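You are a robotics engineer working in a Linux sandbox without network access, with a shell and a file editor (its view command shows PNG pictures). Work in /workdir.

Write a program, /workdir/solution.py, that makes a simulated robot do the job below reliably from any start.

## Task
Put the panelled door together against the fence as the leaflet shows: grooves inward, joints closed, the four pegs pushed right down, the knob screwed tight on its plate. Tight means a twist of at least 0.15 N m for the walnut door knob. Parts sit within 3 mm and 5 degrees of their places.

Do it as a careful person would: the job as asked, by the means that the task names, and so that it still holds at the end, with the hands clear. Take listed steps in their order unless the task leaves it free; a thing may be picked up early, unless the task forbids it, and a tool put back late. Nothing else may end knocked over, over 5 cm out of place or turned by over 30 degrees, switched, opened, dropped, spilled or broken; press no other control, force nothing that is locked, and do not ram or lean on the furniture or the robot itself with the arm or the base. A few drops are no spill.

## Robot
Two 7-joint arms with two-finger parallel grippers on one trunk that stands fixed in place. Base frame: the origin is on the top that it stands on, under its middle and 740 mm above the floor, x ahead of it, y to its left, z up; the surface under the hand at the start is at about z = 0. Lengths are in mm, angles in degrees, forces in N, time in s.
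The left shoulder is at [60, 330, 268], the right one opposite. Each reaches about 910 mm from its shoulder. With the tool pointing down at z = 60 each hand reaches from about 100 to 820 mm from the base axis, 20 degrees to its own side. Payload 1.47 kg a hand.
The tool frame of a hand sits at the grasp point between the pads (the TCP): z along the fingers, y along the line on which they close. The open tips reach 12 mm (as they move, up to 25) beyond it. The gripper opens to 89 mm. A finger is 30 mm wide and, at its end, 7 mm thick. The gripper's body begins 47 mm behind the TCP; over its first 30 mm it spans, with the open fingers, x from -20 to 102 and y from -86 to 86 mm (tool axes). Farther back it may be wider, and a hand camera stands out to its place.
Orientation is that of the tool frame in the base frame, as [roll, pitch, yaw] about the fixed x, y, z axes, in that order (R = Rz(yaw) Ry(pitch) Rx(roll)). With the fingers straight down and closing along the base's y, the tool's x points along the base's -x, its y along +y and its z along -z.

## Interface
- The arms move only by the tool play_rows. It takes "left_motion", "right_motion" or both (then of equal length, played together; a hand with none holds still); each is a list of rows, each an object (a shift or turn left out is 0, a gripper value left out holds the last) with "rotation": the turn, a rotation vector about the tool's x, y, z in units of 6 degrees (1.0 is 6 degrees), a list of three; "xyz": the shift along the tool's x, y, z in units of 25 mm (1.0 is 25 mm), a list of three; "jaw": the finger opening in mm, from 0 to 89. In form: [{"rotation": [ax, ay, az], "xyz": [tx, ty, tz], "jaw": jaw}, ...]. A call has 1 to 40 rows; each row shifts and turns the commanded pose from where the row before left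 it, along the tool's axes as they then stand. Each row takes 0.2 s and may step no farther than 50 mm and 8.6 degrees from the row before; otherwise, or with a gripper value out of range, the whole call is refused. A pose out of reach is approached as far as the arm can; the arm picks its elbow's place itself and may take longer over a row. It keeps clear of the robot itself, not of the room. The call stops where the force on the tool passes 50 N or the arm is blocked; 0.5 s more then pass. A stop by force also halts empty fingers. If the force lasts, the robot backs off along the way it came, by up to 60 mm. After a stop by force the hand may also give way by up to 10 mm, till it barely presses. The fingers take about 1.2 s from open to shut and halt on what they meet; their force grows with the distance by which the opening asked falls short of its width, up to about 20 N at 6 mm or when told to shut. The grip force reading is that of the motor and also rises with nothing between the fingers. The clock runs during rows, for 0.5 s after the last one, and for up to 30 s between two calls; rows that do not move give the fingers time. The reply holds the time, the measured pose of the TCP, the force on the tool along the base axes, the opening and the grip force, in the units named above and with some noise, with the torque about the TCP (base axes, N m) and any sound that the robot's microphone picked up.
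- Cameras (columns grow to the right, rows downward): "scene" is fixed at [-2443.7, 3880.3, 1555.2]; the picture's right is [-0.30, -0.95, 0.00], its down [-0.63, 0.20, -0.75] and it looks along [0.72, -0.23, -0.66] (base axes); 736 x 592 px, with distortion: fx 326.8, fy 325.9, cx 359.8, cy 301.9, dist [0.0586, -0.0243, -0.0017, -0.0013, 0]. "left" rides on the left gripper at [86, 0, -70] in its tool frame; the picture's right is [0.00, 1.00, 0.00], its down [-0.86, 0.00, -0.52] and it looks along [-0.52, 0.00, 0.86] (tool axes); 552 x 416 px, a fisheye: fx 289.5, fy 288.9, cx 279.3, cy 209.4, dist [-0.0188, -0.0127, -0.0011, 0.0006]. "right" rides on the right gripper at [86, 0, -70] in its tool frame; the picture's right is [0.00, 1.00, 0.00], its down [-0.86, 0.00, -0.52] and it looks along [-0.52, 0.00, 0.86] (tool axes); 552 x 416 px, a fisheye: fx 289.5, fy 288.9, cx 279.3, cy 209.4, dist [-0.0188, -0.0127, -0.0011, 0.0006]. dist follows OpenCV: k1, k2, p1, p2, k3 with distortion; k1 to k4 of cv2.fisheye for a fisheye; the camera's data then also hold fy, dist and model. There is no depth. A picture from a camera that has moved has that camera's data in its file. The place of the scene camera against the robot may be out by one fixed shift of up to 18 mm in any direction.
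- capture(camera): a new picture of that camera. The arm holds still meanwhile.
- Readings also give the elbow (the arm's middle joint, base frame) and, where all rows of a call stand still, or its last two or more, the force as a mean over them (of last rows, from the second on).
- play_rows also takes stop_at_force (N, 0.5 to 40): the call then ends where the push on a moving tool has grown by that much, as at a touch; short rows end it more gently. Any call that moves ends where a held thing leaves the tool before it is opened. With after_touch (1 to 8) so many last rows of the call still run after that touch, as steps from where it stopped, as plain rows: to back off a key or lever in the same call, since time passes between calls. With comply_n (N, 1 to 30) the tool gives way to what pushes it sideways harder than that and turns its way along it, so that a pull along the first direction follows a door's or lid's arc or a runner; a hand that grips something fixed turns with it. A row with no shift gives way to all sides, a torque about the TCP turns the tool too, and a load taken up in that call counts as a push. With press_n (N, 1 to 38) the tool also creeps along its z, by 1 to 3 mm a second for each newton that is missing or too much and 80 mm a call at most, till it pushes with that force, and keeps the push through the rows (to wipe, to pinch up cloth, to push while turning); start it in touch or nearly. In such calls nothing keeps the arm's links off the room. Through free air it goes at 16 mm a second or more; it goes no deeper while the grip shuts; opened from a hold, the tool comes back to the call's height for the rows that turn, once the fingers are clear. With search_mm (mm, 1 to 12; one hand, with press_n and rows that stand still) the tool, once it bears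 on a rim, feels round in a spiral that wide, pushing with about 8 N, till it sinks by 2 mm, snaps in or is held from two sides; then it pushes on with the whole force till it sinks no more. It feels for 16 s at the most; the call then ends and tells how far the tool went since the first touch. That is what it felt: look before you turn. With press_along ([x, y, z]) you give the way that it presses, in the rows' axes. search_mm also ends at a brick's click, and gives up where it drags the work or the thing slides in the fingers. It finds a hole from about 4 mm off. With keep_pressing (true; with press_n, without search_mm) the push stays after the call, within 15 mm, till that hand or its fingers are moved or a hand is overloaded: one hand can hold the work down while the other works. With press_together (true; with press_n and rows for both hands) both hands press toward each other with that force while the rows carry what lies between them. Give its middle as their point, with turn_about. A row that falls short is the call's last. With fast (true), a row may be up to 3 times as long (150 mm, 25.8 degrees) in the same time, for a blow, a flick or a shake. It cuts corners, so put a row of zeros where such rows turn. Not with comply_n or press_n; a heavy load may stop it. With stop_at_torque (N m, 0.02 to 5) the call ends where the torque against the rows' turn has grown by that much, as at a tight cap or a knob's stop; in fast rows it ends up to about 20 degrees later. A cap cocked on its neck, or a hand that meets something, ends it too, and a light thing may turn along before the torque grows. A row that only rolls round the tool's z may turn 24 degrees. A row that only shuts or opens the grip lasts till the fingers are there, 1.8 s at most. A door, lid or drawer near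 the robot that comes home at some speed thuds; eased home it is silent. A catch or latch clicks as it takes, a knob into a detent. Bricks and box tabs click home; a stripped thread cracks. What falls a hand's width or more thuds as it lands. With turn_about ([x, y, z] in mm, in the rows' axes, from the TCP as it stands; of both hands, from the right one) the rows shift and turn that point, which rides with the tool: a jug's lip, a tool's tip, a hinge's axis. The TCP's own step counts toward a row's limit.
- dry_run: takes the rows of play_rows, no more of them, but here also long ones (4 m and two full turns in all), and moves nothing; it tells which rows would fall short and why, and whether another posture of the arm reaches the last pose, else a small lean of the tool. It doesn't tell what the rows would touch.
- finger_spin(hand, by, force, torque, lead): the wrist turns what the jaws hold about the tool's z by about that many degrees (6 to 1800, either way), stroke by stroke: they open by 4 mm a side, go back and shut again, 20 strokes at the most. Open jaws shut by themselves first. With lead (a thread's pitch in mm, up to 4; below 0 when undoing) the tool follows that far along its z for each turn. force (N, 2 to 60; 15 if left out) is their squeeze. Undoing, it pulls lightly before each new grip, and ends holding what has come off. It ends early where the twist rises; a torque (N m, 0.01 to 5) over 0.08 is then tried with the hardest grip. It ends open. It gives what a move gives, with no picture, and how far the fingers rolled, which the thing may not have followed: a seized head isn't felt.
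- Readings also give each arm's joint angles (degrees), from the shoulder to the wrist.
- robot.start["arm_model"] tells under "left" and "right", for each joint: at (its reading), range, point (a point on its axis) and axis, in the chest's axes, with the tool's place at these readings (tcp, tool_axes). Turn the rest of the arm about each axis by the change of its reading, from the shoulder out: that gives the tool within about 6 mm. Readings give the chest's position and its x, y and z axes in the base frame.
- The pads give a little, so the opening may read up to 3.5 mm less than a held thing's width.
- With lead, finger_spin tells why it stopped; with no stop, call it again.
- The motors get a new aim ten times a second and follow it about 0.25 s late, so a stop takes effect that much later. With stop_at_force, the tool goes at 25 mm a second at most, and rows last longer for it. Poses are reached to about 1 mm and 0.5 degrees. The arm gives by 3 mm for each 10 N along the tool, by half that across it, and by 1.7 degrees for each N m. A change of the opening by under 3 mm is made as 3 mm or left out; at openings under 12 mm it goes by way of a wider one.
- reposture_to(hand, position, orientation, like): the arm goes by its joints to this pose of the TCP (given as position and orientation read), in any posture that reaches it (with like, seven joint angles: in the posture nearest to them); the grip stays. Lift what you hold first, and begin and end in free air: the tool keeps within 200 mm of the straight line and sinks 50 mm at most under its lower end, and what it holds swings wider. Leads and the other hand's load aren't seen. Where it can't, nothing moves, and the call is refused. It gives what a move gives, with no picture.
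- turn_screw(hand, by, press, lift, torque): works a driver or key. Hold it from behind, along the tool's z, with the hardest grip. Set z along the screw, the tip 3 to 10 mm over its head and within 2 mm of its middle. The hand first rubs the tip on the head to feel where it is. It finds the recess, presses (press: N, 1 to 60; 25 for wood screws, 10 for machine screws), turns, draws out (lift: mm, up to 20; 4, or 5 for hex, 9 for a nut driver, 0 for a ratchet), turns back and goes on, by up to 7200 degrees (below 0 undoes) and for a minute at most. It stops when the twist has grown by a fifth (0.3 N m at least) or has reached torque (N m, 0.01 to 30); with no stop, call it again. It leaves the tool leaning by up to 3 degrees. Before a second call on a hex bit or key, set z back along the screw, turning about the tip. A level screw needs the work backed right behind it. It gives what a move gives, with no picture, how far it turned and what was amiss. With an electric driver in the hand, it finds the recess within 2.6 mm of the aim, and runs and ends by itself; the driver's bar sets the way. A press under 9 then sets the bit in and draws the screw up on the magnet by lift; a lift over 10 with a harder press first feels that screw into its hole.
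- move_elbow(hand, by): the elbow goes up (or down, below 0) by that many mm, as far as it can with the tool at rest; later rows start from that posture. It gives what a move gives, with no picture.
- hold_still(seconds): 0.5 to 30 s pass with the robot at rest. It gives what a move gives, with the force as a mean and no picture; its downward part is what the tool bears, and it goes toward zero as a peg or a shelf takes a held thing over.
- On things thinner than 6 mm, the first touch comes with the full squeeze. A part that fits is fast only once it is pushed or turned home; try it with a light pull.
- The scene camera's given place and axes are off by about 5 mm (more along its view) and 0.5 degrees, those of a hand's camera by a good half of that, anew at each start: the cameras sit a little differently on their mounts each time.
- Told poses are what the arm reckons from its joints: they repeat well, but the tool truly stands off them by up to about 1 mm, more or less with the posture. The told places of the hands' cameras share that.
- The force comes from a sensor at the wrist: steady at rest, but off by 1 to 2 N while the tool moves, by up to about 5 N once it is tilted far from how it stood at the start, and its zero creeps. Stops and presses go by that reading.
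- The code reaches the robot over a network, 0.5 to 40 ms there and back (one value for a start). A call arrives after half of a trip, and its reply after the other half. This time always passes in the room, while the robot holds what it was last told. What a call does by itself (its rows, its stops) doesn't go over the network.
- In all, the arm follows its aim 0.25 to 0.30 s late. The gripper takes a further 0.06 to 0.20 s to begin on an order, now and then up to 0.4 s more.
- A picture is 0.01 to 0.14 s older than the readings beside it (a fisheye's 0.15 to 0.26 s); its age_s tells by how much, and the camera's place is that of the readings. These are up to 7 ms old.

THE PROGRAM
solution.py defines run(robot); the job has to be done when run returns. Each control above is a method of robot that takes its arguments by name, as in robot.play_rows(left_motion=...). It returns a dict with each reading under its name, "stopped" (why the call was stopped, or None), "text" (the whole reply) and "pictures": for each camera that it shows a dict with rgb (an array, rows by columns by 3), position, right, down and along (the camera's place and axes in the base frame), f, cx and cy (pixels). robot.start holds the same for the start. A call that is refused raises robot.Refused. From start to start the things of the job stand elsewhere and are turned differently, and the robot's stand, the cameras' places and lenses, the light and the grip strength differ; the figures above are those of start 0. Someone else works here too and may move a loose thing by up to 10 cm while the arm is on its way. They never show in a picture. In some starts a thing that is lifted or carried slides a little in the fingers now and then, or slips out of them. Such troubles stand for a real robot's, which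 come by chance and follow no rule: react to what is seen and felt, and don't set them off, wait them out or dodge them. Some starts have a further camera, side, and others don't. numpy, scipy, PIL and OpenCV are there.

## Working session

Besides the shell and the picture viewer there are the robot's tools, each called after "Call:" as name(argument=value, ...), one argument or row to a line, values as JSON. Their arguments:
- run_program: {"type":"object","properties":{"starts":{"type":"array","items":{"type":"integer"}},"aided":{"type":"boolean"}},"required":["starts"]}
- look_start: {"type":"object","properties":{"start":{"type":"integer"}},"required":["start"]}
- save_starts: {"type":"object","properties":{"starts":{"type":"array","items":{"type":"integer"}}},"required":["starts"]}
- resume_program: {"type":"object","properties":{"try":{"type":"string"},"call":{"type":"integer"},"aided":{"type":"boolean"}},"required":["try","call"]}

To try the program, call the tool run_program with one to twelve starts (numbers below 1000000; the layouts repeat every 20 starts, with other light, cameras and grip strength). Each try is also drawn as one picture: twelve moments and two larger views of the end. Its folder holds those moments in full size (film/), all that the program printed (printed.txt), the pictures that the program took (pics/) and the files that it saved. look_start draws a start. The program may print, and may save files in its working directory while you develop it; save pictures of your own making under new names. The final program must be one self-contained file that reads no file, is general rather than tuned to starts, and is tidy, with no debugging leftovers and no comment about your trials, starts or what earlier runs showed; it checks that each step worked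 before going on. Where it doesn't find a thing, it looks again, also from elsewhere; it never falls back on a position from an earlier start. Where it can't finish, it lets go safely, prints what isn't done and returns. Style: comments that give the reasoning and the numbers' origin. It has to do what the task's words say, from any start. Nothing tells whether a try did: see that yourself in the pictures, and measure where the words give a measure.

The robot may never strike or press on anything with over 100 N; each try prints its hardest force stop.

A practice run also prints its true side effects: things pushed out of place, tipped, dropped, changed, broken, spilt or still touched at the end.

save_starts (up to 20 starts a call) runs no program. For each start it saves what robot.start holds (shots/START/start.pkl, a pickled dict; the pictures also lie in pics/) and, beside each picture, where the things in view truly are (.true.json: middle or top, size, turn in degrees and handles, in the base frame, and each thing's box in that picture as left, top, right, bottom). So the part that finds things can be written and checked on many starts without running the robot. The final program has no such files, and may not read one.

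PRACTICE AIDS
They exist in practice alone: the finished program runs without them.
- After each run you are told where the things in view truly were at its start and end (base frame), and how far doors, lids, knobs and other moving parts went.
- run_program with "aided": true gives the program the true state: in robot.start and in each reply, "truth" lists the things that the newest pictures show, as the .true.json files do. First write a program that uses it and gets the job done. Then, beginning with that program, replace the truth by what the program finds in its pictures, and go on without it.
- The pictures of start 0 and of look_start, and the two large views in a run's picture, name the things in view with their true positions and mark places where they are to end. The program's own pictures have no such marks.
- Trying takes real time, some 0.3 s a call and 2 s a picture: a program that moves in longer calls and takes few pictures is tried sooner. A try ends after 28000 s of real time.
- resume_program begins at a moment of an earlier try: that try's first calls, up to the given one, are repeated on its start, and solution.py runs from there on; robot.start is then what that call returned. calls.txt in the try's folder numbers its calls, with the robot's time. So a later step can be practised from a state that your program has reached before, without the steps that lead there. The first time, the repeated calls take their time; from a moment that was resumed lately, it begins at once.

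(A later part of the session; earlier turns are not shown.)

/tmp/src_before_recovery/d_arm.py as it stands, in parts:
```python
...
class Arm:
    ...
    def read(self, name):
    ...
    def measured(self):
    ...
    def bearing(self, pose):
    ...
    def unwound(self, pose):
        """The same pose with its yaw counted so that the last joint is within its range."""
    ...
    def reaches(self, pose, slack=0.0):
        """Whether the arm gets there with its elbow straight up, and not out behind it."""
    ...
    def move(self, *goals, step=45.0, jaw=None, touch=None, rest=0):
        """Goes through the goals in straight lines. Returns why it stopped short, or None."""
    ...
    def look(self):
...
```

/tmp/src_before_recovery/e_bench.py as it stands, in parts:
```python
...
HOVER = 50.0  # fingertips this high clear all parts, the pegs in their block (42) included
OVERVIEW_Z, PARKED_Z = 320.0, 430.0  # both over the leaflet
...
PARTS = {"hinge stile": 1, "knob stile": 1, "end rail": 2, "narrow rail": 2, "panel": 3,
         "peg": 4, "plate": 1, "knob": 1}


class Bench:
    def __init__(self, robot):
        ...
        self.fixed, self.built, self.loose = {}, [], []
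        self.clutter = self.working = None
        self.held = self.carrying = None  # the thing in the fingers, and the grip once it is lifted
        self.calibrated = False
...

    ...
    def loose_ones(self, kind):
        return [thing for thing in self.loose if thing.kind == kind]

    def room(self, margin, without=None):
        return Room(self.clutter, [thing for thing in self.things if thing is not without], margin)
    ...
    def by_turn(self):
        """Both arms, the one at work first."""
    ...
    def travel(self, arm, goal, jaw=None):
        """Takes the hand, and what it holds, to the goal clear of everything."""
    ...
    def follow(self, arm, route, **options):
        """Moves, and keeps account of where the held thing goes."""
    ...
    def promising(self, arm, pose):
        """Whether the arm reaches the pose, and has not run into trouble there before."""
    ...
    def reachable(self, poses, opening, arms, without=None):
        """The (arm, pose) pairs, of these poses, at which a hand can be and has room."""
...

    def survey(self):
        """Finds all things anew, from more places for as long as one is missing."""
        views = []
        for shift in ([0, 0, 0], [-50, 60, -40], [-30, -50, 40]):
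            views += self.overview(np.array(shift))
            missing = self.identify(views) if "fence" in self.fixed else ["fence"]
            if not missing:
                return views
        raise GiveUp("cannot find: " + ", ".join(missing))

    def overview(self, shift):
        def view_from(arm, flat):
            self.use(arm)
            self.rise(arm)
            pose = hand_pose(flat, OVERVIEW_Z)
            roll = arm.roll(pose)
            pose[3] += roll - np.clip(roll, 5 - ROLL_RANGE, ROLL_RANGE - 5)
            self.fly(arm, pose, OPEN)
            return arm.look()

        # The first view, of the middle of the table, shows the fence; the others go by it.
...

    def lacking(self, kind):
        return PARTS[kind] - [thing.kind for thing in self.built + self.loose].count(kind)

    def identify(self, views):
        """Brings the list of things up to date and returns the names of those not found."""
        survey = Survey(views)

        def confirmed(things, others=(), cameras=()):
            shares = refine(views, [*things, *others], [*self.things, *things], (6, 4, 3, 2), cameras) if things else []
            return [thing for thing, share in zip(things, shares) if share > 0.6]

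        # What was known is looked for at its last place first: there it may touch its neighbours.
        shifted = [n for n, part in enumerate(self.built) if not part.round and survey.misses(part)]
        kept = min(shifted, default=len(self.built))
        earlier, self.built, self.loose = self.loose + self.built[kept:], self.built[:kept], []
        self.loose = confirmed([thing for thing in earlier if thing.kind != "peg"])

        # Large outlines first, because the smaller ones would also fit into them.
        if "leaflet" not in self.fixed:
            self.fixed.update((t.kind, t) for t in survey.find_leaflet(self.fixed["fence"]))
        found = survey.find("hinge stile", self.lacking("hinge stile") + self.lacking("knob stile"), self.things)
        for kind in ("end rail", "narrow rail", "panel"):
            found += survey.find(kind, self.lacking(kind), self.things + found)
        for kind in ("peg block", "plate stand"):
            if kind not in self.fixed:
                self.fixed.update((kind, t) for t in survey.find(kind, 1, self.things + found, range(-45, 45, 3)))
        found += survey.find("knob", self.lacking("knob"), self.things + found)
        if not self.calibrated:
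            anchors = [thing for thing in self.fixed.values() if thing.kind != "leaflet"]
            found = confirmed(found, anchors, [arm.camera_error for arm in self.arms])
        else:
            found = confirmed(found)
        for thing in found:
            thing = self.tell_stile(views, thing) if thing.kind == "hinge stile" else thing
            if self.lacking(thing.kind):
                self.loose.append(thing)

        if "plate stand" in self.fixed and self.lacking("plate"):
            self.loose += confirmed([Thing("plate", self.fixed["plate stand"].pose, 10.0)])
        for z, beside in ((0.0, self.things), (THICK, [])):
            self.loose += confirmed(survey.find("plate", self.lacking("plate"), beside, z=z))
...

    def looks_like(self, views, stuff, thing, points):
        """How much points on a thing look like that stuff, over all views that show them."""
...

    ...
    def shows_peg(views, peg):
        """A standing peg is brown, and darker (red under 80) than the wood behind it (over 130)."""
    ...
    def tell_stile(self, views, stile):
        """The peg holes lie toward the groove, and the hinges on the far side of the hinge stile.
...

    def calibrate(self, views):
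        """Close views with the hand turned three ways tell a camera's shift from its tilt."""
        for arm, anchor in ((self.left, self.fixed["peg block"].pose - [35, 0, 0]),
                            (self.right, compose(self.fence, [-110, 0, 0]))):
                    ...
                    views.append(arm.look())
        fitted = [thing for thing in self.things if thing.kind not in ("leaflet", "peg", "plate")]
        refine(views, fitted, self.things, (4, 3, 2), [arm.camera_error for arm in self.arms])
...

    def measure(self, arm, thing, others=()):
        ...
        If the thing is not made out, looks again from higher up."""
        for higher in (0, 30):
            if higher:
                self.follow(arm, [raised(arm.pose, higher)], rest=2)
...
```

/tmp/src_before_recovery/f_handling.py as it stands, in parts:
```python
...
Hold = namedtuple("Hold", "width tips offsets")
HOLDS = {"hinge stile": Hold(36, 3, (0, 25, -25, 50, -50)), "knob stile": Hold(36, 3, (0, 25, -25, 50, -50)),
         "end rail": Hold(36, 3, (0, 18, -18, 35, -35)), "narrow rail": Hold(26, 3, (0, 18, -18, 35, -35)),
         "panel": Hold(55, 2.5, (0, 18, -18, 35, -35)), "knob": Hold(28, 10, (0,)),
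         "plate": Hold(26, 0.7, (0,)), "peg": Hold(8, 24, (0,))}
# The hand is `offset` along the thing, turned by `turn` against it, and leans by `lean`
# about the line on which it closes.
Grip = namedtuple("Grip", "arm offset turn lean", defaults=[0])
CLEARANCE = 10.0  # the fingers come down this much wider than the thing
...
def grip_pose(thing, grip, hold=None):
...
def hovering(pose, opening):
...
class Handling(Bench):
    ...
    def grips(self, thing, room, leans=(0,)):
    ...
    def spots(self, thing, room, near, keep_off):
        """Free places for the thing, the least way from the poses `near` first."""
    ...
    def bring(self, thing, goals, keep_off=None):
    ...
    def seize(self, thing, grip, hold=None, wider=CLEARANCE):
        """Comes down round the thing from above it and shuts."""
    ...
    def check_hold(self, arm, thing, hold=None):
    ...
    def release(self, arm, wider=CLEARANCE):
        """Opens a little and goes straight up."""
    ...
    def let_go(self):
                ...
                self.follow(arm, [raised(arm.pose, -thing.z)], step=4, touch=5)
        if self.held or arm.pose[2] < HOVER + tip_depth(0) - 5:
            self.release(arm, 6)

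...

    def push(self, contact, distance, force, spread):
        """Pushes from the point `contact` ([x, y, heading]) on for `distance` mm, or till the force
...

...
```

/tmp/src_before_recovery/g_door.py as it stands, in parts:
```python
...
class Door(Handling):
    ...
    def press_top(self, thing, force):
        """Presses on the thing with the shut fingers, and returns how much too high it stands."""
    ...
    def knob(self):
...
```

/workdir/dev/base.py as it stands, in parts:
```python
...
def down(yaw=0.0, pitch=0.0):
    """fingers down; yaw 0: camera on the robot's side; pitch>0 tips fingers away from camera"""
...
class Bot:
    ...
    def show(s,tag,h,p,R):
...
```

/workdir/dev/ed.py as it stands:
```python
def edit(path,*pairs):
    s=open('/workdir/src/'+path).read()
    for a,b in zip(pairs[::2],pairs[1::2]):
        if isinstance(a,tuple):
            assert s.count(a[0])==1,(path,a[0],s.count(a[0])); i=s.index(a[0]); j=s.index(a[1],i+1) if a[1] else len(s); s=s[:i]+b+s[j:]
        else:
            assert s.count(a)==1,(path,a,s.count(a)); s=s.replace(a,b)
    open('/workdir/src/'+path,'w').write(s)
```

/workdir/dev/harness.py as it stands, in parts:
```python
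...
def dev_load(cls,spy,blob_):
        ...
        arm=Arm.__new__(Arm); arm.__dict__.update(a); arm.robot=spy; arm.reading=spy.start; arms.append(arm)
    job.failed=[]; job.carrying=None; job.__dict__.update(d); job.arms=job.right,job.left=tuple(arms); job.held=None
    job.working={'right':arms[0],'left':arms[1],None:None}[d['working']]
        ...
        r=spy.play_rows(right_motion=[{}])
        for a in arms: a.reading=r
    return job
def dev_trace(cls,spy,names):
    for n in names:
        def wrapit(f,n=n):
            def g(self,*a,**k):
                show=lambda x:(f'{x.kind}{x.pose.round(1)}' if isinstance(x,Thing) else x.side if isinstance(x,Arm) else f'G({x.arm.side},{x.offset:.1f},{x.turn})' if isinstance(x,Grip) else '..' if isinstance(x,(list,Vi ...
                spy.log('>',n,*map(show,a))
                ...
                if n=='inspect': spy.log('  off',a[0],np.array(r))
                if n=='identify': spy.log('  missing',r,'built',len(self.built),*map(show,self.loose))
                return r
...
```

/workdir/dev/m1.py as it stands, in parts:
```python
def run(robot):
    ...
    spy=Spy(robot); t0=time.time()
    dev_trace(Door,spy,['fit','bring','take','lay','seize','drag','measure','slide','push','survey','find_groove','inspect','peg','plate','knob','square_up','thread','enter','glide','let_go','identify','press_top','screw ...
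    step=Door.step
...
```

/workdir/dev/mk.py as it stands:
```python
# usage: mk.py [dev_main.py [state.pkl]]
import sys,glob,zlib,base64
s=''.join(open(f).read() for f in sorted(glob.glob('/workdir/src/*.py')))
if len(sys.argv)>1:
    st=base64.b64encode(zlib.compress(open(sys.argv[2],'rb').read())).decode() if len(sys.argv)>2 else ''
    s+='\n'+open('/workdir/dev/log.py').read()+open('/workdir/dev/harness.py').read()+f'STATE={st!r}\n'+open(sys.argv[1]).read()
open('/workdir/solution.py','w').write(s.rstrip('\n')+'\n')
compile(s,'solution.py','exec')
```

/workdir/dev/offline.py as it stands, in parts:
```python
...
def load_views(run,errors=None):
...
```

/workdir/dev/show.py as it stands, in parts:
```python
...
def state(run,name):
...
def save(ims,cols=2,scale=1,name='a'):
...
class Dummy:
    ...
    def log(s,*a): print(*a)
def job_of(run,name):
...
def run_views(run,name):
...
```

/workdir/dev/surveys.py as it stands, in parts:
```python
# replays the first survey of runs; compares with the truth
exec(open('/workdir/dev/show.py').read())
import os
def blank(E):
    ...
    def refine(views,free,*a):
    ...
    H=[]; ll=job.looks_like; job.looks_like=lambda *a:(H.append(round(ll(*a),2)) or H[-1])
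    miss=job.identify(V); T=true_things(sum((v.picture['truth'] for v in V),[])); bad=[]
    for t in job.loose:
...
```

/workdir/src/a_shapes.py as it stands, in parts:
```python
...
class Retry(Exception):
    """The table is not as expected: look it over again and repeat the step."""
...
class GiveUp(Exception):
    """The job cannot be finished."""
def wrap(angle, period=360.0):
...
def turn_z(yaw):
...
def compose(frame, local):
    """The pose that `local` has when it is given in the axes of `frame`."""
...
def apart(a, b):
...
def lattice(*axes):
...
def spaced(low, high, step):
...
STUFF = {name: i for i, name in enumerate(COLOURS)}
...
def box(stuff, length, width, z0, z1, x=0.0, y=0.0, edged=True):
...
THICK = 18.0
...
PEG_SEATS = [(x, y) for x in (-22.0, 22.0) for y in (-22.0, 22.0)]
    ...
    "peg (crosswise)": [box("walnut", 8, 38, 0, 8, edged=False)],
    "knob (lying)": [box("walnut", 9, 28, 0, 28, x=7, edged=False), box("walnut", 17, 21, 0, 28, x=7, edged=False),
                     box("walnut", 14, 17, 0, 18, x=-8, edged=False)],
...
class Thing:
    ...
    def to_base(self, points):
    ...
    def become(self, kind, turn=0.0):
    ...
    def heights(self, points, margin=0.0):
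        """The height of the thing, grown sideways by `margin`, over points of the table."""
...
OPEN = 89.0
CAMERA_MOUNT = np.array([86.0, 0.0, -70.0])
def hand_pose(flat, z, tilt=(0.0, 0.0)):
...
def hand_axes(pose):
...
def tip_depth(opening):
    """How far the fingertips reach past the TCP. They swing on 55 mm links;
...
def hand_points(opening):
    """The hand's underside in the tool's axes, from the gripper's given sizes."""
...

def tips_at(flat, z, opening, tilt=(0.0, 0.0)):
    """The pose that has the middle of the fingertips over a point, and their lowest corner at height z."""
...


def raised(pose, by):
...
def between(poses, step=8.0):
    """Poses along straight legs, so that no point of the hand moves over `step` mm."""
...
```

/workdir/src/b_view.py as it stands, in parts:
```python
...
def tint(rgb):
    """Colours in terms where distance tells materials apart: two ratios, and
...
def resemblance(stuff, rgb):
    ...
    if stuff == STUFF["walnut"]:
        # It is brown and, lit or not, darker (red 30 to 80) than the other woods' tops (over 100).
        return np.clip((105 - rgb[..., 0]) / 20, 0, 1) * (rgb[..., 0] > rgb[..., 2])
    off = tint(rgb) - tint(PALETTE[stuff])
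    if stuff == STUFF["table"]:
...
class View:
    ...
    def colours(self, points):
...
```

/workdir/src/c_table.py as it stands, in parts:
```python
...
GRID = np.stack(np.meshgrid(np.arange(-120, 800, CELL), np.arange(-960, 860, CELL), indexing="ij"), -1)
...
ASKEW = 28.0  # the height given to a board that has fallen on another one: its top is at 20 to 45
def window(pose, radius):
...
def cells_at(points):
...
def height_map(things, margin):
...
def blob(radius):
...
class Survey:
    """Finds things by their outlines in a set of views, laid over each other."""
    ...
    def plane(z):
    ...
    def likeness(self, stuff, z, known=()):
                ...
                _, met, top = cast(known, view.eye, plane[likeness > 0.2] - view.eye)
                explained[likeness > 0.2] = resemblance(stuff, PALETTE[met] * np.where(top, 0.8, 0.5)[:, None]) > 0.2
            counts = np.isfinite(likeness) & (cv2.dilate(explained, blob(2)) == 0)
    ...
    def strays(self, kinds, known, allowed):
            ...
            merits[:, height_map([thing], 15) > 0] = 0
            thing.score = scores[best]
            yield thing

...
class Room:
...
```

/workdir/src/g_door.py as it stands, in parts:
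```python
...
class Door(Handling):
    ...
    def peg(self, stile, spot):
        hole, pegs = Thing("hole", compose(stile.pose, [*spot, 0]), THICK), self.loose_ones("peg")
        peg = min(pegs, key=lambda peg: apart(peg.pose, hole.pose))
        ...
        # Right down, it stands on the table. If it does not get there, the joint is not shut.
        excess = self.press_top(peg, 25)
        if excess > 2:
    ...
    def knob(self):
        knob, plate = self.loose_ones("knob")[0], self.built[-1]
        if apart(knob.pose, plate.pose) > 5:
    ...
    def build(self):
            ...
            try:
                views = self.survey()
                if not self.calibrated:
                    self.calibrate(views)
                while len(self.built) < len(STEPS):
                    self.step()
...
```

```bash
cd /workdir && python3 - <<'E'
import sys; sys.path.insert(0,'dev')
from ed import edit
edit('c_table.py','''            thing.score = scores[best]
''','')
edit('a_shapes.py','''def tips_at(''','''# The wrist, which comes close to the table when the hand leans far: a ball of 130 mm beside the tool's axis.
WRIST = lattice(spaced(-130, 60, 15), spaced(-65, 65, 15), [-310, -250, -190])


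def tips_at(''')
edit('e_bench.py',
'''         "peg": 4, "plate": 1, "knob": 1}
''','''         "peg": 4, "plate": 1, "knob": 1}
FORMS = {"peg": ["peg (lying)", "peg"], "knob": ["knob (lying)", "knob"]}  # as they show from above
''',
'''        self.clutter = self.working = None
''','''        self.clutter = self.table = self.working = None
''',
'''if thing.kind == kind]

    def room''','''if thing.part == kind]

    def room''',
('    def survey(self):','    def overview('),'''    def survey(self):
        """Finds all things anew, from more places for as long as one is missing."""
        views, earlier, missing = [], self.loose, ["fence"]
        for attempt, shift in enumerate(([0, 0, 0], [-50, 60, -40], [-30, -50, 40])):
            views += self.overview(np.array(shift))
            if "fence" not in self.fixed:
                continue
            survey = Survey(views)
            self.identify(survey)
            if self.calibrated:
                if attempt:
                    self.find_askew(survey, earlier)
                self.find_fallen(survey)
            missing = ([kind for kind in PARTS if self.lacking(kind) > 0]
                       + [kind for kind in ("peg block", "plate stand") if kind not in self.fixed])
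            if not missing:
                return survey
        raise GiveUp("cannot find: " + ", ".join(missing))

''',
('    def lacking(self','    def looks_like('),'''    def lacking(self, kind):
        return PARTS[kind] - [thing.part for thing in self.built + self.loose].count(kind)

    def confirmed(self, views, things, others=(), cameras=()):
        """Those of the things whose rims show where they should, with their poses corrected."""
        before = [thing.pose.copy() for thing in things]
        shares = refine(views, [*things, *others], [*self.things, *things], (6, 4, 3, 2), cameras) if things else []
        for thing, pose, share in zip(things, before, shares):
            if share <= 0.6:
                thing.pose[:] = pose
        return [thing for thing, share in zip(things, shares) if share > 0.6]

    def identify(self, survey):
        """Brings the list of things up to date, as far as they lie the right way up."""
        # What was known is looked for at its last place first: there it may touch its neighbours.
        shifted = [n for n, part in enumerate(self.built) if part.is_board and survey.misses(part)]
        views, kept = survey.views, min(shifted, default=len(self.built))
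        earlier, self.built, self.loose = self.loose + self.built[kept:], self.built[:kept], []
        self.loose = self.confirmed(views, [thing for thing in earlier if thing.part != "peg" and thing.z != ASKEW])

        # Large outlines first, because the smaller ones would also fit into them.
        if "leaflet" not in self.fixed:
            self.fixed.update((t.kind, t) for t in survey.find_leaflet(self.fixed["fence"]))
        found = survey.find("hinge stile", self.lacking("hinge stile") + self.lacking("knob stile"), self.things)
        for kind in ("end rail", "narrow rail", "panel"):
            found += survey.find(kind, self.lacking(kind), self.things + found)
        for kind in ("peg block", "plate stand"):
            if kind not in self.fixed:
                self.fixed.update((kind, t) for t in survey.find(kind, 1, self.things + found, range(-45, 45, 3)))
        if self.calibrated:
            found = self.confirmed(views, found)
        else:
            found += survey.find("knob", self.lacking("knob"), self.things + found)
            anchors = [thing for thing in self.fixed.values() if thing.kind != "leaflet"]
            found = self.confirmed(views, found, anchors, [arm.camera_error for arm in self.arms])
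        for thing in found:
            thing = self.tell_stile(views, thing) if thing.kind == "hinge stile" else thing
            if self.lacking(thing.kind):
                self.loose.append(thing)

        if "plate stand" in self.fixed and self.lacking("plate"):
            self.loose += self.confirmed(views, [Thing("plate", self.fixed["plate stand"].pose, 10.0)])
        pegs = [thing for thing in earlier if thing.kind == "peg"]
        if "peg block" in self.fixed:
            pegs += [Thing("peg", compose(self.fixed["peg block"].pose, [*seat, 0]), 4.0) for seat in PEG_SEATS]
        for peg in pegs:
            known = any(thing.kind == "peg" and apart(thing.pose, peg.pose) < 8 for thing in self.things)
            if self.lacking("peg") and not known and self.shows_peg(views, peg):
                self.loose.append(peg)
        self.clutter = survey.clutter(self.things)

    def find_askew(self, survey, earlier):
        """Looks for boards that have fallen on something. What they cover is hard to make
        out, and is taken to be where it was unless the table shows there."""
        kinds = [kind for kind in PARTS if Thing(kind, [0, 0, 0]).is_board]
        for thing in earlier:
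            if (thing.is_board and thing.z != ASKEW and self.lacking(thing.kind) and sum(map(self.lacking, kinds)) > 1
                    and not survey.misses(thing) and all(apart(thing.pose, t.pose) > 25 for t in self.things)):
                self.loose.append(thing)
        for kind in kinds:
            self.loose += itertools.islice(survey.strays([kind], self.things, self.table), self.lacking(kind))
        self.clutter = survey.clutter(self.things)

    def find_fallen(self, survey):
        """Looks closely at the five likeliest places for each small thing that is missing."""
        for kind in ("plate", "knob", "peg"):
            strays = itertools.islice(survey.strays(FORMS.get(kind, [kind]), self.things, self.table), 5)
            while self.lacking(kind) and (stray := next(strays, None)):
                self.loose += (self.look_down(stray, FORMS[kind]) if kind in FORMS
                               else self.confirmed(survey.views, [stray]))
        self.clutter = survey.clutter(self.things)

    def look_down(self, thing, forms):
        """Makes out a peg or the knob, and which way up it is, with a camera straight above it.
        Returns a list of it, or an empty one."""
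        yaws = sorted(range(0, 360, 30), key=lambda yaw: abs(wrap(yaw - self.working.pose[3])))
        flats = [compose([*thing.pose[:2], yaw], [CAMERA_MOUNT[0], 0, 0]) for yaw in yaws]
        for z in (150, OVERVIEW_Z):
            for arm, pose in self.reachable([hand_pose(flat, z) for flat in flats], OPEN, self.by_turn()):
                self.travel(arm, pose)
                view, near = arm.look(), np.linalg.norm(GRID - thing.pose[:2], axis=-1) < 25
                for found in Survey([view]).strays(forms, [t for t in self.things if t is not thing], near):
                    if found.kind == "knob" and self.shows_thread(view, found):
                        found.become("knob (upturned)")
                    return [found]
                return []
        return []

    @staticmethod
    def shows_thread(view, knob):
        """The hole in the knob's foot is half as bright as the wood round it."""
        middle, around = (view.colours(knob.to_base(lattice(spaced(-r, r, 1), spaced(-r, r, 1), [27])))[:, 0]
                          for r in (3, 7))
        return np.percentile(middle, 15) < 0.75 * np.median(around)

''',
'''    def calibrate(self, views):
        """Close views with the hand turned three ways tell a camera's shift from its tilt."""
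''','''    def calibrate(self, survey):
        """Notes where the table is. Close views with the hand turned three ways
        then tell a camera's shift from its tilt."""
        low, views = [thing for thing in self.things if thing.kind != "leaflet"], list(survey.views)
        self.table = cv2.erode(np.uint8((survey.see_through(0) > 0.5) | (height_map(low, 14) > 0)), blob(6))
''',
'''        fitted = [thing for thing in self.things if thing.kind not in ("leaflet", "peg", "plate")]''','''        fitted = [thing for thing in low if thing.kind not in ("peg", "plate")]''',
'''        for higher in (0, 30):
            if higher:''','''        if thing.kind != thing.part:  # a fallen thing has no sharp rims
            for found in self.look_down(thing, [thing.kind]):
                turn = wrap(found.pose[2] - thing.pose[2], 180 if thing.part == "peg" else 360)
                thing.pose[:] = *found.pose[:2], thing.pose[2] + turn * (not thing.round)
                return None
        for higher in (0, 30) if thing.kind == thing.part else ():
            if higher:''')
edit('f_handling.py',
'''         "plate": Hold(26, 0.7, (0,)), "peg": Hold(8, 24, (0,))}
''','''         "plate": Hold(26, 0.7, (0,)), "peg": Hold(8, 24, (0,)),
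         "peg (lying)": Hold(8, 1.5, (0, 10, -10, 20, -20)), "peg (crosswise)": Hold(38, 1.5, range(-14, 15, 2)),
         "knob (lying)": Hold(28, 5, (7,)), "knob (upturned)": Hold(28, 2, (0,))}
# A fallen thing is taken at `offset` with a `lean`, turned by `angle`, and stood with its point
# `foot` on the table. The hand may lean 55 degrees one way and 35 the other before its
# wrist or its camera comes down. A lying knob rests on its two rims, 69 degrees from upright.
Righting = namedtuple("Righting", "offset lean angle foot result")
RIGHTING = {"peg (lying)": Righting(1, 55, 90, (-19, 0, 4), "peg"),
            "knob (lying)": Righting(1.5, 40, 69, (-11, 0, 8.5), "knob"),
            "knob (upturned)": Righting(-11, 55, 90, (-14, 0, 8), "knob (lying)")}
''',
'''        if self.held or arm.pose[2] < HOVER + tip_depth(0) - 5:
''','''        if self.held and thing.z > 1:
            self.loose.remove(thing)  # where it has got to remains to be seen
        if self.held or arm.pose[2] < HOVER + tip_depth(0) - 5:
''',
'''    def push(self, contact,''','''    def sweep(self, board):
        """Pushes a board off what it has fallen on, by the clearest way into the open. The fingers
        pass 2 mm over the flat boards, so they lose touch with it as soon as it lies flat too."""
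        wide, tight, ways = self.room(10, board), self.room(3, board), []
        lengths, outline = np.arange(30, 300, 10), board.to_base(board.underside)
        for side in (90, 270, 0, 180):
            shifted = outline + lengths[:, None, None] * turn_z(board.pose[2] + side)[:, 0]
            blocked = np.minimum(wide.heights[cells_at(shifted)] / THICK, 10).mean(1)
            ways += zip(np.cumsum(10 + 50 * blocked) + 3000 * blocked + (side % 180 == 0), [side] * len(lengths), lengths)
        for (_, side, length), arm, turn in itertools.product(sorted(ways), self.by_turn(), (0, 180)):
            # The fingers' edges push, wide apart on a side. They come down 20 mm short, as its place is rough.
            spread, back = (60, board.underside[:, 1].max()) if side % 180 else (8, board.underside[:, 0].max())
            start, end = (arm.unwound(hand_pose(compose(board.pose + [0, 0, side], [s - back - 15, 0, turn]),
                                                THICK + 2 + tip_depth(spread))) for s in (-20, length))
            if (self.promising(arm, start) and self.promising(arm, end)
                    and tight.passes(hand_points(spread), between([start, end]))):
                self.travel(arm, hovering(start, spread), spread)
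                if not arm.move(start, step=5, touch=6):
                    arm.move(end, step=5, touch=10)
                return self.follow(arm, [raised(arm.pose, 45)], rest=2)
        raise Retry(f"no hand can push the {board.kind} down")

    def righting_place(self, thing, way):
        """An arm, and a free spot on which the thing points straight away from its shoulder: there
        the wrist alone can do the turning. Nearer than 425 mm it would come up against the arm's base."""
        room, points = self.room(5, thing), np.vstack([hand_points(HOLDS[thing.kind].width + CLEARANCE), WRIST])
        for spot in self.spots(thing, self.room(30, thing), [thing.pose], Thing("site", self.fence)):
            for arm in (arm for arm in self.by_turn() if apart(spot.pose, arm.shoulder) > 425):
                spot.pose[2] = arm.bearing(spot.pose) + 180
                poses = [grip_pose(spot, Grip(arm, way.offset, 0, lean)) for lean in (way.lean, 0, way.lean - way.angle)]
                if all(self.promising(arm, pose) for pose in poses) and room.passes(points, poses):
                    return arm, spot
        raise Retry(f"no room to stand the {thing.part} up")

    def stand_up(self, thing):
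        if thing.kind == "peg (lying)" and not self.grips(thing, self.room(1, thing)):
            thing.become("peg (crosswise)", 90)  # along a wall, it can only be taken by its ends
            self.bring(thing, [], Thing("site", self.fence))
            thing.become("peg (lying)", -90)
        way, hold = RIGHTING[thing.kind], HOLDS[thing.kind]._replace(tips=0.4)
        arm, spot = self.righting_place(thing, way)
        self.bring(thing, [spot])
        if abs(wrap(thing.pose[2] - spot.pose[2])) > 20:
            raise Retry(f"the {thing.part} has rolled")
        grip, place = Grip(arm, way.offset, 0, way.lean), thing.pose.copy()
        self.travel(arm, hovering(grip_pose(thing, grip._replace(lean=0), hold), hold.width), hold.width + CLEARANCE)
        self.follow(arm, [hovering(grip_pose(thing, grip, hold), hold.width)], rest=2)
        self.seize(thing, grip, hold)
        foot, end = (thing.to_base(way.foot) - arm.pose[:3]) @ hand_axes(arm.pose), arm.pose - [0, 0, 0, 0, 0, way.angle]
        end[:3] = [*place[:2], 0] - hand_axes(end) @ foot
        self.follow(arm, [raised(arm.pose, 30), raised(end, 25), raised(end, 12)], step=16, rest=2)
        self.check_hold(arm, thing)
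        self.follow(arm, [raised(end, -3)], step=1.2, touch=3)
        self.release(arm)
        thing.pose, thing.z = place, 0.0
        thing.become(way.result)
        self.follow(arm, [hand_pose(arm.pose[[0, 1, 3]], 100)], rest=2)

    def upright_ones(self, kind):
        """The loose things of a kind that stand. Fallen ones are stood up first: at once
        if they can be gripped, otherwise when their neighbours have gone."""
        for thing in self.loose_ones(kind):
            while thing.kind != kind and (self.grips(thing, self.room(1, thing))
                                          or all(other.kind != kind for other in self.loose)):
                self.stand_up(thing)
        return [thing for thing in self.loose if thing.kind == kind]

    def push(self, contact,''')
edit('g_door.py',
'''THICK), self.loose_ones("peg")''','''THICK), self.upright_ones("peg")''',
'''        excess = self.press_top(peg, 25)''','''        peg.z = 0.0
        excess = self.press_top(peg, 25)''',
'''self.loose_ones("knob")[0], self''','''self.upright_ones("knob")[0], self''',
'''                views = self.survey()
                if not self.calibrated:
                    self.calibrate(views)
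''','''                survey = self.survey()
                if not self.calibrated:
                    self.calibrate(survey)
                for board in [thing for thing in self.loose if thing.z == ASKEW][:1]:
                    self.sweep(board)
                    raise Retry(f"the {board.kind} lay askew")
''')
s=open('dev/m1.py').read()
s=s.replace("'press_top','screw'])","'press_top','screw','sweep','stand_up','look_down','find_fallen'])")
open('dev/m1.py','w').write(s)
s=open('dev/harness.py').read()
s=s.replace("job.failed=[]; job.carrying=None;","job.failed=[]; job.carrying=None; job.table=d['clutter']==0;").replace("(list,View,Hold)","(list,View,Hold,Survey)").replace("if n=='identify': spy.log('  missing',r,'built',","if n=='look_down': spy.log('<',*map(show,r))\n                if n=='find_fallen': spy.log('  built',").replace("f'{x.kind}{x.pose.round(1)}'","f'{x.kind}{x.pose.round(1)}'+(f'z{x.z:.0f}' if abs(x.z)>.5 else '')")
open('dev/harness.py','w').write(s)
s=open('dev/show.py').read()
s=s.replace("job.failed=[]; job.carrying=None;","job.failed=[]; job.carrying=None; job.table=d['clutter']==0;")
open('dev/show.py','w').write(s)
s=open('dev/surveys.py').read()
s=s.replace("miss=job.identify(V);","job.identify(Survey(V)); miss=[k for k in PARTS if job.lacking(k)]+[k for k in ('peg block','plate stand','leaflet') if k not in job.fixed];")
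open('dev/surveys.py','w').write(s)
E
cat > dev/t1.py <<'E'
exec(open('/workdir/dev/show.py').read())
for r,tag,c,z in (('021_start55','5:knob:close',[322,-18,0],18),('020_start40','7:knob:close',[270,-122,0],0)):
    V,*_=run_views('runs/'+r,'d0'); v=[v for v in V if v.picture['tag']==tag][0]; knob=Thing('knob',c,z)
    middle, around = (v.colours(knob.to_base(lattice(spaced(-r, r, 1), spaced(-r, r, 1), [27])))[:, 0] for r in (3, 7))
    print(np.percentile(middle,15)/np.median(around))
E
python3 dev/t1.py; python3 dev/surveys.py runs/018_* runs/019_* | cut -c1-150; grep -n "DROP\|=== state" runs/021_start55/log.txt; tail -1 runs/021_start55/calls.txt
```

```text
0.3820067
0.991957
018_start21 [] [] [(0.87, 'plate'), (0.89, 'plate stand')] [0.07, 1.0, 1.0, 0.22, 0.98, 0.19]
018_start23 [] [] [(0.88, 'plate'), (0.88, 'plate stand')] [0.22, 0.98, 0.99, 0.5, 1.0, 0.26]
018_start26 [] [] [(0.81, 'plate stand'), (0.82, 'fence')] [0.06, 0.99, 0.98, 0.99, 0.26, 0.1]
018_start33 [] [] [(0.89, 'plate'), (0.91, 'plate stand')] [0.99, 0.16, 0.14, 0.0, 0.97, 0.99]
018_start37 [] [] [(0.88, 'plate stand'), (0.92, 'fence')] [0.01, 0.99, 0.99, 0.04, 0.99, 0.09]
018_start42 [] [] [(0.86, 'plate stand'), (0.91, 'plate')] [0.04, 0.99, 0.99, 0.01, 0.99, 0.14]
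018_start44 [] [] [(0.84, 'plate stand'), (0.93, 'plate')] [0.09, 1.0, 1.0, 0.05, 0.99, 0.08]
018_start48 [] [] [(0.83, 'plate stand'), (0.85, 'plate')] [0.11, 0.98, 0.07, 0.21, 0.99, 0.97]
018_start49 [] [] [(0.88, 'plate'), (0.91, 'plate stand')] [0.93, 0.4, 0.14, 0.98, 0.5, 0.97]
018_start51 [] [] [(0.87, 'plate stand'), (0.91, 'fence')] [1.0, 0.2, 1.0, 0.87, 0.62, 0.19]
019_start25 [] [] [(0.84, 'plate stand'), (0.92, 'plate')] [0.98, 0.09, 0.95, 0.29, 0.88, 0.05]
019_start27 [] [] [(0.84, 'plate stand'), (0.88, 'narrow rail')] [0.76, 0.03, 0.06, 0.93, 0.4, 0.93]
019_start30 [] [] [(0.84, 'plate'), (0.85, 'plate stand')] [0.35, 0.98, 0.98, 0.99, 0.25, 0.04]
019_start32 [] [] [(0.85, 'plate stand'), (0.9, 'plate')] [1.0, 0.21, 1.0, 0.98, 0.2, 0.03]
019_start34 [] [] [(0.87, 'plate stand'), (0.94, 'plate')] [0.06, 1.0, 0.99, 1.0, 0.06, 0.04]
019_start36 [] [] [(0.84, 'plate stand'), (0.85, 'plate')] [0.06, 0.99, 0.12, 0.99, 0.19, 0.92]
019_start38 [] [] [(0.78, 'plate stand'), (0.82, 'fence')] [0.49, 0.95, 0.95, 0.95, 0.58, 0.16]
019_start39 [] [] [(0.87, 'peg block'), (0.88, 'plate stand')] [0.22, 0.99, 0.11, 0.34, 0.96, 0.98]
019_start40 [] [] [(0.89, 'plate'), (0.89, 'plate stand')] [0.99, 0.17, 0.1, 0.93, 0.48, 0.82]
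019_start55 [] [] [(0.79, 'plate'), (0.84, 'plate stand')] [0.94, 0.11, 0.11, 0.98, 0.31, 0.98]
8:=== state d0 after call 7
9:DROP 0:peg [370.5  -50.68   0.01]
44:=== state d1 after call 41
45:DROP 1:peg [ 448.28 -118.11    0.04]
77:=== state d2 after call 72
78:DROP 2:peg [338.    10.12  -0.02]
112:=== state d3 after call 105
113:DROP 3:peg [308.41 -87.17   0.03]
152:=== state d4 after call 143
153:DROP 4:plate [275.58 -60.3    0.07]
184:=== state d5 after call 173
185:DROP 5:knob [273.76 -39.99   0.89]
520 943.5 s capture
```

```bash
cd /workdir && python3 - <<'E'
s=open('dev/harness.py').read()
s=s.replace("    return job\ndef dev_trace","""    for a in arms:
        if np.abs(a.measured()-a.pose)[:3].max()>5: a.pose=a.unwound(a.measured()); a.jaw=a.read('opening')
        a.goal=a.pose
    job.working=min(arms,key=lambda a:a.pose[2])
    return job
def dev_trace""")
open('dev/harness.py','w').write(s)
open('dev/m2.py','w').write(open('dev/m1.py').read()+'\nRESURVEY=True\n')
E
python3 dev/mk.py dev/m2.py runs/019_start55/state_9.pkl
```

```text
(no output)
```

Call:
resume_program(
  try="021_start55",
  call=520,
  aided=true,
)

```text
start 55: the program ran to its end; ended at 1120 s after 95 calls; force stops 0; side effects: none; picture: runs/022_start55/film.png
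truly, at the start (base frame, mm): hinge stile middle [198.0, -29.0, 9.0], turned -2.0 degrees; knob stile middle [242.0, 164.0, 14.0], turned -11.0 degrees; end rail middle [310.0, 289.0, 9.0], turned -33.0 degrees; narrow rail middle [357.0, -170.0, 9.0], turned 146.0 degrees; end rail middle [580.0, 219.0, 9.0], turned -159.0 degrees; narrow rail middle [389.0, -339.0, 9.0], turned -89.0 degrees; maple panel middle [158.0, -155.0, 9.0], turned 76.0 degrees; maple panel middle [200.0, -312.0, 9.0], turned 115.0 degrees; maple panel middle [249.0, -424.0, 9.0], turned -3.0 degrees; walnut peg middle [408.0, 337.0, 23.0], turned -90.0 degrees; walnut peg middle [452.0, 337.0, 23.0], turned -90.0 degrees; walnut peg middle [408.0, 293.0, 23.0], turned -90.0 degrees; walnut peg middle [452.0, 293.0, 23.0], turned -90.0 degrees; brass knob plate middle [375.0, -460.0, 12.0], turned -90.0 degrees; walnut door knob middle [297.0, -331.0, 14.0], turned 38.0 degrees; door leaflet middle [595.0, -58.0, 133.0], turned -90.0 degrees
truly, at the end (base frame, mm): hinge stile middle [422.0, -61.0, 9.0], turned 90.0 degrees; knob stile middle [278.0, -61.0, 14.0], turned -90.0 degrees; end rail middle [350.0, 52.0, 9.0], turned -180.0 degrees; narrow rail middle [350.0, -24.0, 9.0], turned -180.0 degrees; end rail middle [350.0, -174.0, 9.0], turned 0.0 degrees; narrow rail middle [350.0, -96.0, 9.0], turned 0.0 degrees; maple panel middle [350.0, 12.0, 9.0], turned -180.0 degrees; maple panel middle [350.0, -132.0, 9.0], turned -180.0 degrees; maple panel middle [351.0, -60.0, 9.0], turned 0.0 degrees; walnut peg middle [438.0, -124.0, 22.0], turned 132.0 degrees; walnut peg middle [305.0, -92.0, 22.0], turned -51.0 degrees; walnut peg middle [371.0, -40.0, 22.0], turned -47.0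 degrees; walnut peg middle [336.0, 17.0, 22.0], turned 138.0 degrees; brass knob plate middle [291.0, -63.0, 20.0], turned -91.0 degrees; walnut door knob middle [320.0, -18.0, 32.0], turned -165.0 degrees; door leaflet middle [595.0, -58.0, 133.0], turned -90.0 degrees
Stopped: cannot find: peg. Not done: peg, peg, peg, peg, plate, knob.
  at call 94 step 9
real 219
```

```bash
cd /workdir && grep -A1 -E "look_down|built" runs/022_start55/log.txt | grep -v '^#\|^--' | cut -c1-260;  grep -E "^<" runs/022_start55/log.txt | cut -c1-100 | head -12
```

```text
> look_down knob (lying)[322. -22. 105.]z18 ..
> look_down peg (lying)[306. -92.  40.]z18 ..
> look_down peg (lying)[372. -38.  45.]z18 ..
> look_down peg (lying)[338.  18.  45.]z18 ..
> look_down peg (lying)[296. 694.  85.] ..
<
> look_down peg (lying)[296. 754.  90.] ..
<
  built 9 plate[291.9 -62.   -0. ]z18 knob (lying)[324. -18. 185.]z18 peg (lying)[306. -92.  40.]z18 peg (lying)[372. -38.  45.]z18 peg (lying)[338.  18.  45.]z18
> look_down knob (lying)[322. -22. 105.]z18 ..
> look_down peg (lying)[306. -92.  40.]z18 ..
> look_down peg (lying)[372. -38.  45.]z18 ..
> look_down peg (lying)[338.  18.  45.]z18 ..
> look_down peg (lying)[296. 694.  85.] ..
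<
> look_down peg (lying)[296. 756.  95.] ..
<
  built 9 plate[292.  -62.1   0. ]z18 knob (lying)[324. -18. 185.]z18 peg (lying)[306. -92.  40.]z18 peg (lying)[370. -40.  45.]z18 peg (lying)[338.  18.  45.]z18
> look_down knob (lying)[322. -22.  90.]z18 ..
> look_down peg (lying)[306. -92.  40.]z18 ..
> look_down peg (lying)[372. -38.  45.]z18 ..
> look_down peg (lying)[338.  18.  45.]z18 ..
> look_down peg (lying)[296. 696.  85.] ..
<
> look_down peg (lying)[298. 756.  90.] ..
<
  built 9 plate[291.9 -62.2   0. ]z18 knob (lying)[320. -22.  85.]z18 peg (lying)[304. -92.  40.]z18 peg (lying)[370. -40.  45.]z18 peg (lying)[336.  16.  45.]z18
RETRY cannot find: peg run>build><lambda>>survey
< knob (lying)[324. -18. 185.]z18
< peg (lying)[306. -92.  40.]z18
< peg (lying)[372. -38.  45.]z18
< peg (lying)[338.  18.  45.]z18
<
<
< knob (lying)[324. -18. 185.]z18
< peg (lying)[306. -92.  40.]z18
< peg (lying)[370. -40.  45.]z18
< peg (lying)[338.  18.  45.]z18
<
<
```

```bash
cd /workdir && cat > dev/t3.py <<'E'
exec(open('/workdir/dev/show.py').read())
run='runs/022_start55'; d,E,fixed,built,loose=state('runs/019_start55','9'); V,_=load_views(run,E); known=[*fixed.values(),*built]
flat = [thing for thing in known if thing.top < 30]
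ground = cv2.morphologyEx(np.minimum(height_map(flat, 0), THICK), cv2.MORPH_CLOSE, blob(4))
old=resemblance
def new(stuff,rgb):
    if stuff!=STUFF['walnut']: return old(stuff,rgb)
    red,warmth=rgb[...,0],rgb[...,0]-rgb[...,2]
    return np.clip(np.minimum((105-red)/20,(46-warmth)/10),0,1)*(warmth>0)
V21,_=load_views('runs/021_start55',E); vp=[v for v in V21 if v.picture['tag']=='1:peg:close']
rows=[[],[],[]]
for W,c,h,z in (([V[7]],[322,-20],60,14),(vp,[438,-124],50,4),(V[:7],[370,-60],130,4)):
    w=window(np.array(c),h); S=Survey(W); v=min(W,key=lambda v:apart(v.eye,c) if np.isfinite(v.colours(np.array([[*c,0.]]))).all() else 1e9)
    ims=[np.nan_to_num(v.colours(S.plane(ground+z)))[w]*1.3]
    for resemblance in (old,new): ims.append(np.dstack([S.likeness(STUFF['walnut'],ground+z,known)[w]*255]*3))
    for r,x in zip(rows,ims): r.append(cv2.resize(np.clip(x,0,255).astype(np.uint8)[::-1,::-1],(280,280),interpolation=cv2.INTER_NEAREST))
save(sum(rows,[]),cols=3)
E
python3 dev/t3.py
```

```text
(no output)
```

View /workdir/v/a.png

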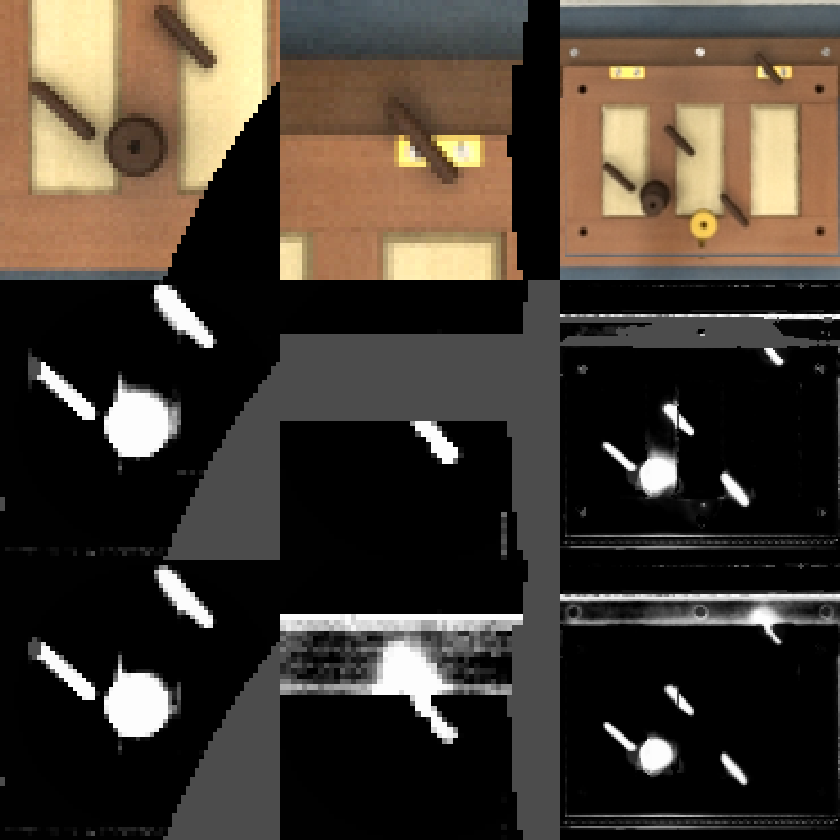

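```bash
cd /workdir && python3 - <<'E'
import sys; sys.path.insert(0,'dev')
from ed import edit
edit('b_view.py',('        # It is brown and, lit or not','    off = tint(rgb)'),'''        # Lit or not, it is dark and dull: its red is 30 to 80, and 15 to 35 over its blue; cherry's is 50 over.
        red, warmth = rgb[..., 0], rgb[..., 0] - rgb[..., 2]
        return np.clip(np.minimum((105 - red) / 20, (46 - warmth) / 10), 0, 1) * (warmth > 0)
''')
edit('c_table.py','np.where(top, 0.8, 0.5)','np.where(top, 0.7, 0.5)')
edit('a_shapes.py',('    "knob (lying)": [','    "knob (upturned)"'),'''    "knob (lying)": [box("walnut", length, width, 0, 28, x=x, edged=False)
                     for length, width, x in ((7, 27, 7), (14, 22, 7), (29, 12, 0), (7, 18, -10))],
''')
E
cat > dev/t3.py <<'E'
exec(open('/workdir/dev/show.py').read())
d,E,fixed,built,loose=state('runs/019_start55','9'); V,_=load_views('runs/022_start55',E); known=[*fixed.values(),*built]
cases=[(v,known,[321,-18],32) for v in V if apart(v.eye,[321,-20])<10]
for r,tag,c in (('021_start55','5:knob',[321,-18]),('020_start40','7:knob',[270,-120]),('020_start39','8:knob',[393,-313])):
    V,*_=run_views('runs/'+r,'d0'); d,E,fixed,built,loose=state('runs/'+r,'d'+tag[0]); cases.append(([v for v in V if v.picture['tag']==tag+':close'][0],[*fixed.values(),*built,*loose],c,32 if '021' in r else 14))
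for v,known,c,z in cases:
    S=Survey([v]); L=S.likeness(STUFF['walnut'],z,known); w=window(np.array(c),20)
    print([(k,round(float(S.scores(k,L,range(0,360,5) if '(' in k else [0])[0][w].max()),2),int((S.outline(k,0)>0).sum())) for k in FORMS['knob']])
E
python3 dev/t3.py
```

```text
[('knob (lying)', 0.82, 151), ('knob', 0.91, 149)]
[('knob (lying)', 0.82, 151), ('knob', 0.9, 149)]
[('knob (lying)', 0.82, 151), ('knob', 0.91, 149)]
[('knob (lying)', 0.82, 151), ('knob', 0.91, 149)]
[('knob (lying)', 0.87, 151), ('knob', 0.97, 149)]
[('knob (lying)', 0.94, 151), ('knob', 0.82, 149)]
```

```bash
cd /workdir && python3 - <<'E'
import sys; sys.path.insert(0,'dev')
from ed import edit
edit('e_bench.py','the five likeliest','the eight likeliest','self.things, self.table), 5)','self.things, self.table), 8)')
E
cat > dev/upgrade.py <<'E'
# adds the table mask to old state pickles
__name__='x'; exec(open('/workdir/dev/surveys.py').read())
for run in sys.argv[1:]:
    V,E=load_views(run); V=V[:7]; job=blank(E)
    job.fixed['fence']=Survey(V[:1]).find("fence", 1, [], range(-12, 13, 2))[0]; S=Survey(V); job.identify(S)
    low=[t for t in job.things if t.kind!='leaflet']
    table=cv2.erode(np.uint8((S.see_through(0) > 0.5) | (height_map(low, 14) > 0)), blob(6))
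    for f in glob.glob(run+'/state_*.pkl'):
        d=pickle.load(open(f,'rb')); d['table']=table; pickle.dump(d,open(f,'wb'))
cv2.imwrite('/workdir/v/a.png',table[::-1,::-1]*255)
E
python3 dev/upgrade.py runs/020_* runs/019_start{25,36,38,55} runs/018_start37; python3 dev/mk.py dev/m2.py runs/019_start55/state_9.pkl
```

```text
(no output)
```

Call:
resume_program(
  try="021_start55",
  call=520,
  aided=true,
)

```text
start 55: the program ran to its end; ended at 1426 s after 245 calls; force stops 0; side effects: none; picture: runs/023_start55/film.png
truly, at the start (base frame, mm): hinge stile middle [198.0, -29.0, 9.0], turned -2.0 degrees; knob stile middle [242.0, 164.0, 14.0], turned -11.0 degrees; end rail middle [310.0, 289.0, 9.0], turned -33.0 degrees; narrow rail middle [357.0, -170.0, 9.0], turned 146.0 degrees; end rail middle [580.0, 219.0, 9.0], turned -159.0 degrees; narrow rail middle [389.0, -339.0, 9.0], turned -89.0 degrees; maple panel middle [158.0, -155.0, 9.0], turned 76.0 degrees; maple panel middle [200.0, -312.0, 9.0], turned 115.0 degrees; maple panel middle [249.0, -424.0, 9.0], turned -3.0 degrees; walnut peg middle [408.0, 337.0, 23.0], turned -90.0 degrees; walnut peg middle [452.0, 337.0, 23.0], turned -90.0 degrees; walnut peg middle [408.0, 293.0, 23.0], turned -90.0 degrees; walnut peg middle [452.0, 293.0, 23.0], turned -90.0 degrees; brass knob plate middle [375.0, -460.0, 12.0], turned -90.0 degrees; walnut door knob middle [297.0, -331.0, 14.0], turned 38.0 degrees; door leaflet middle [595.0, -58.0, 133.0], turned -90.0 degrees
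truly, at the end (base frame, mm): 
Looking again: no room to stand the peg up.
  at call 57 step 9
Looking again: no room to stand the peg up.
  at call 82 step 9
Looking again: no room to stand the peg up.
  at call 110 step 9
Looking again: no room to stand the peg up.
  at call 136 step 9
Looking again: no room to stand the peg up.
  at call 164 step 9
Looking again: no room to stand the peg up.
  at call 190 step 9
Looking again: no room to stand the peg up.
  at call 217 step 9
Looking again: no room to stand the peg up.
  at call 244 step 9
Stopped: too much went wrong. Not done: peg, peg, peg, peg, plate, knob.
  at call 244 step 9
real 668
```

```bash
cd /workdir && grep -E "^  built" runs/023_start55/log.txt | cut -c1-260 | head -2; cat > dev/t4.py <<'E'
exec(open('/workdir/dev/show.py').read())
job=job_of('runs/023_start55','r57'); print(job.fence,[ (t.kind,t.pose) for t in job.fixed.values()])
thing=job.loose_ones('peg')[0]; way=RIGHTING[thing.kind]; room=job.room(5,thing)
seen=set()
for spot in job.spots(thing, job.room(30, thing), [thing.pose], Thing("site", job.fence)):
    if tuple(spot.pose[:2]) in seen: continue
    seen.add(tuple(spot.pose[:2]))
    for arm in job.arms:
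        if 400<apart(spot.pose,arm.shoulder)<520 and len(seen)%5==0:
            spot.pose[2] = arm.bearing(spot.pose) + 180
            poses = [grip_pose(spot, Grip(arm, way.offset, 0, lean)) for lean in (way.lean, 0, way.lean - way.angle)]
            print(spot.pose.round(),arm.side[0],round(apart(spot.pose,arm.shoulder)),[int(arm.reaches(p)) for p in poses],[int(room.passes(hand_points(18),[p])) for p in poses],[int(room.passes(WRIST,[p])) for p in poses])
cv2.imwrite('/workdir/v/a.png',np.uint8(np.minimum(room.heights*2+40*(room.heights>0),255))[::-1,::-1])
E
python3 dev/t4.py
```

```text
  built 9 plate[291.8 -61.8  -0. ]z18 knob (upturned)[322. -18.   0.]z18 peg (lying)[304. -92.  40.]z18 peg (lying)[370. -40.  45.]z18 peg (lying)[338.  18.  45.]z18 peg[ 468. -182.    0.]
  built 9 plate[291.8 -62.2  -0. ]z18 peg[ 294.  122. -115.] peg[ 468. -182.    0.] knob (upturned)[322. -18.   0.]z18 peg (lying)[370. -40.  45.]z18 peg (lying)[338.  18.  45.]z18
[440.35 -59.22   0.07] [('fence', array([440.35, -59.22,   0.07])), ('leaflet', array([596., -58.,  -1.])), ('peg block', array([430.61, 314.62,  -0.17])), ('plate stand', array([ 376.24, -458.28,   -0.06]))]Traceback (most recent call last):
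  File "/workdir/dev/t4.py", line 3, in <module>
    thing=job.loose_ones('peg')[0]; way=RIGHTING[thing.kind]; room=job.room(5,thing)
                                        ~~~~~~~~^^^^^^^^^^^^
KeyError: 'peg'
```

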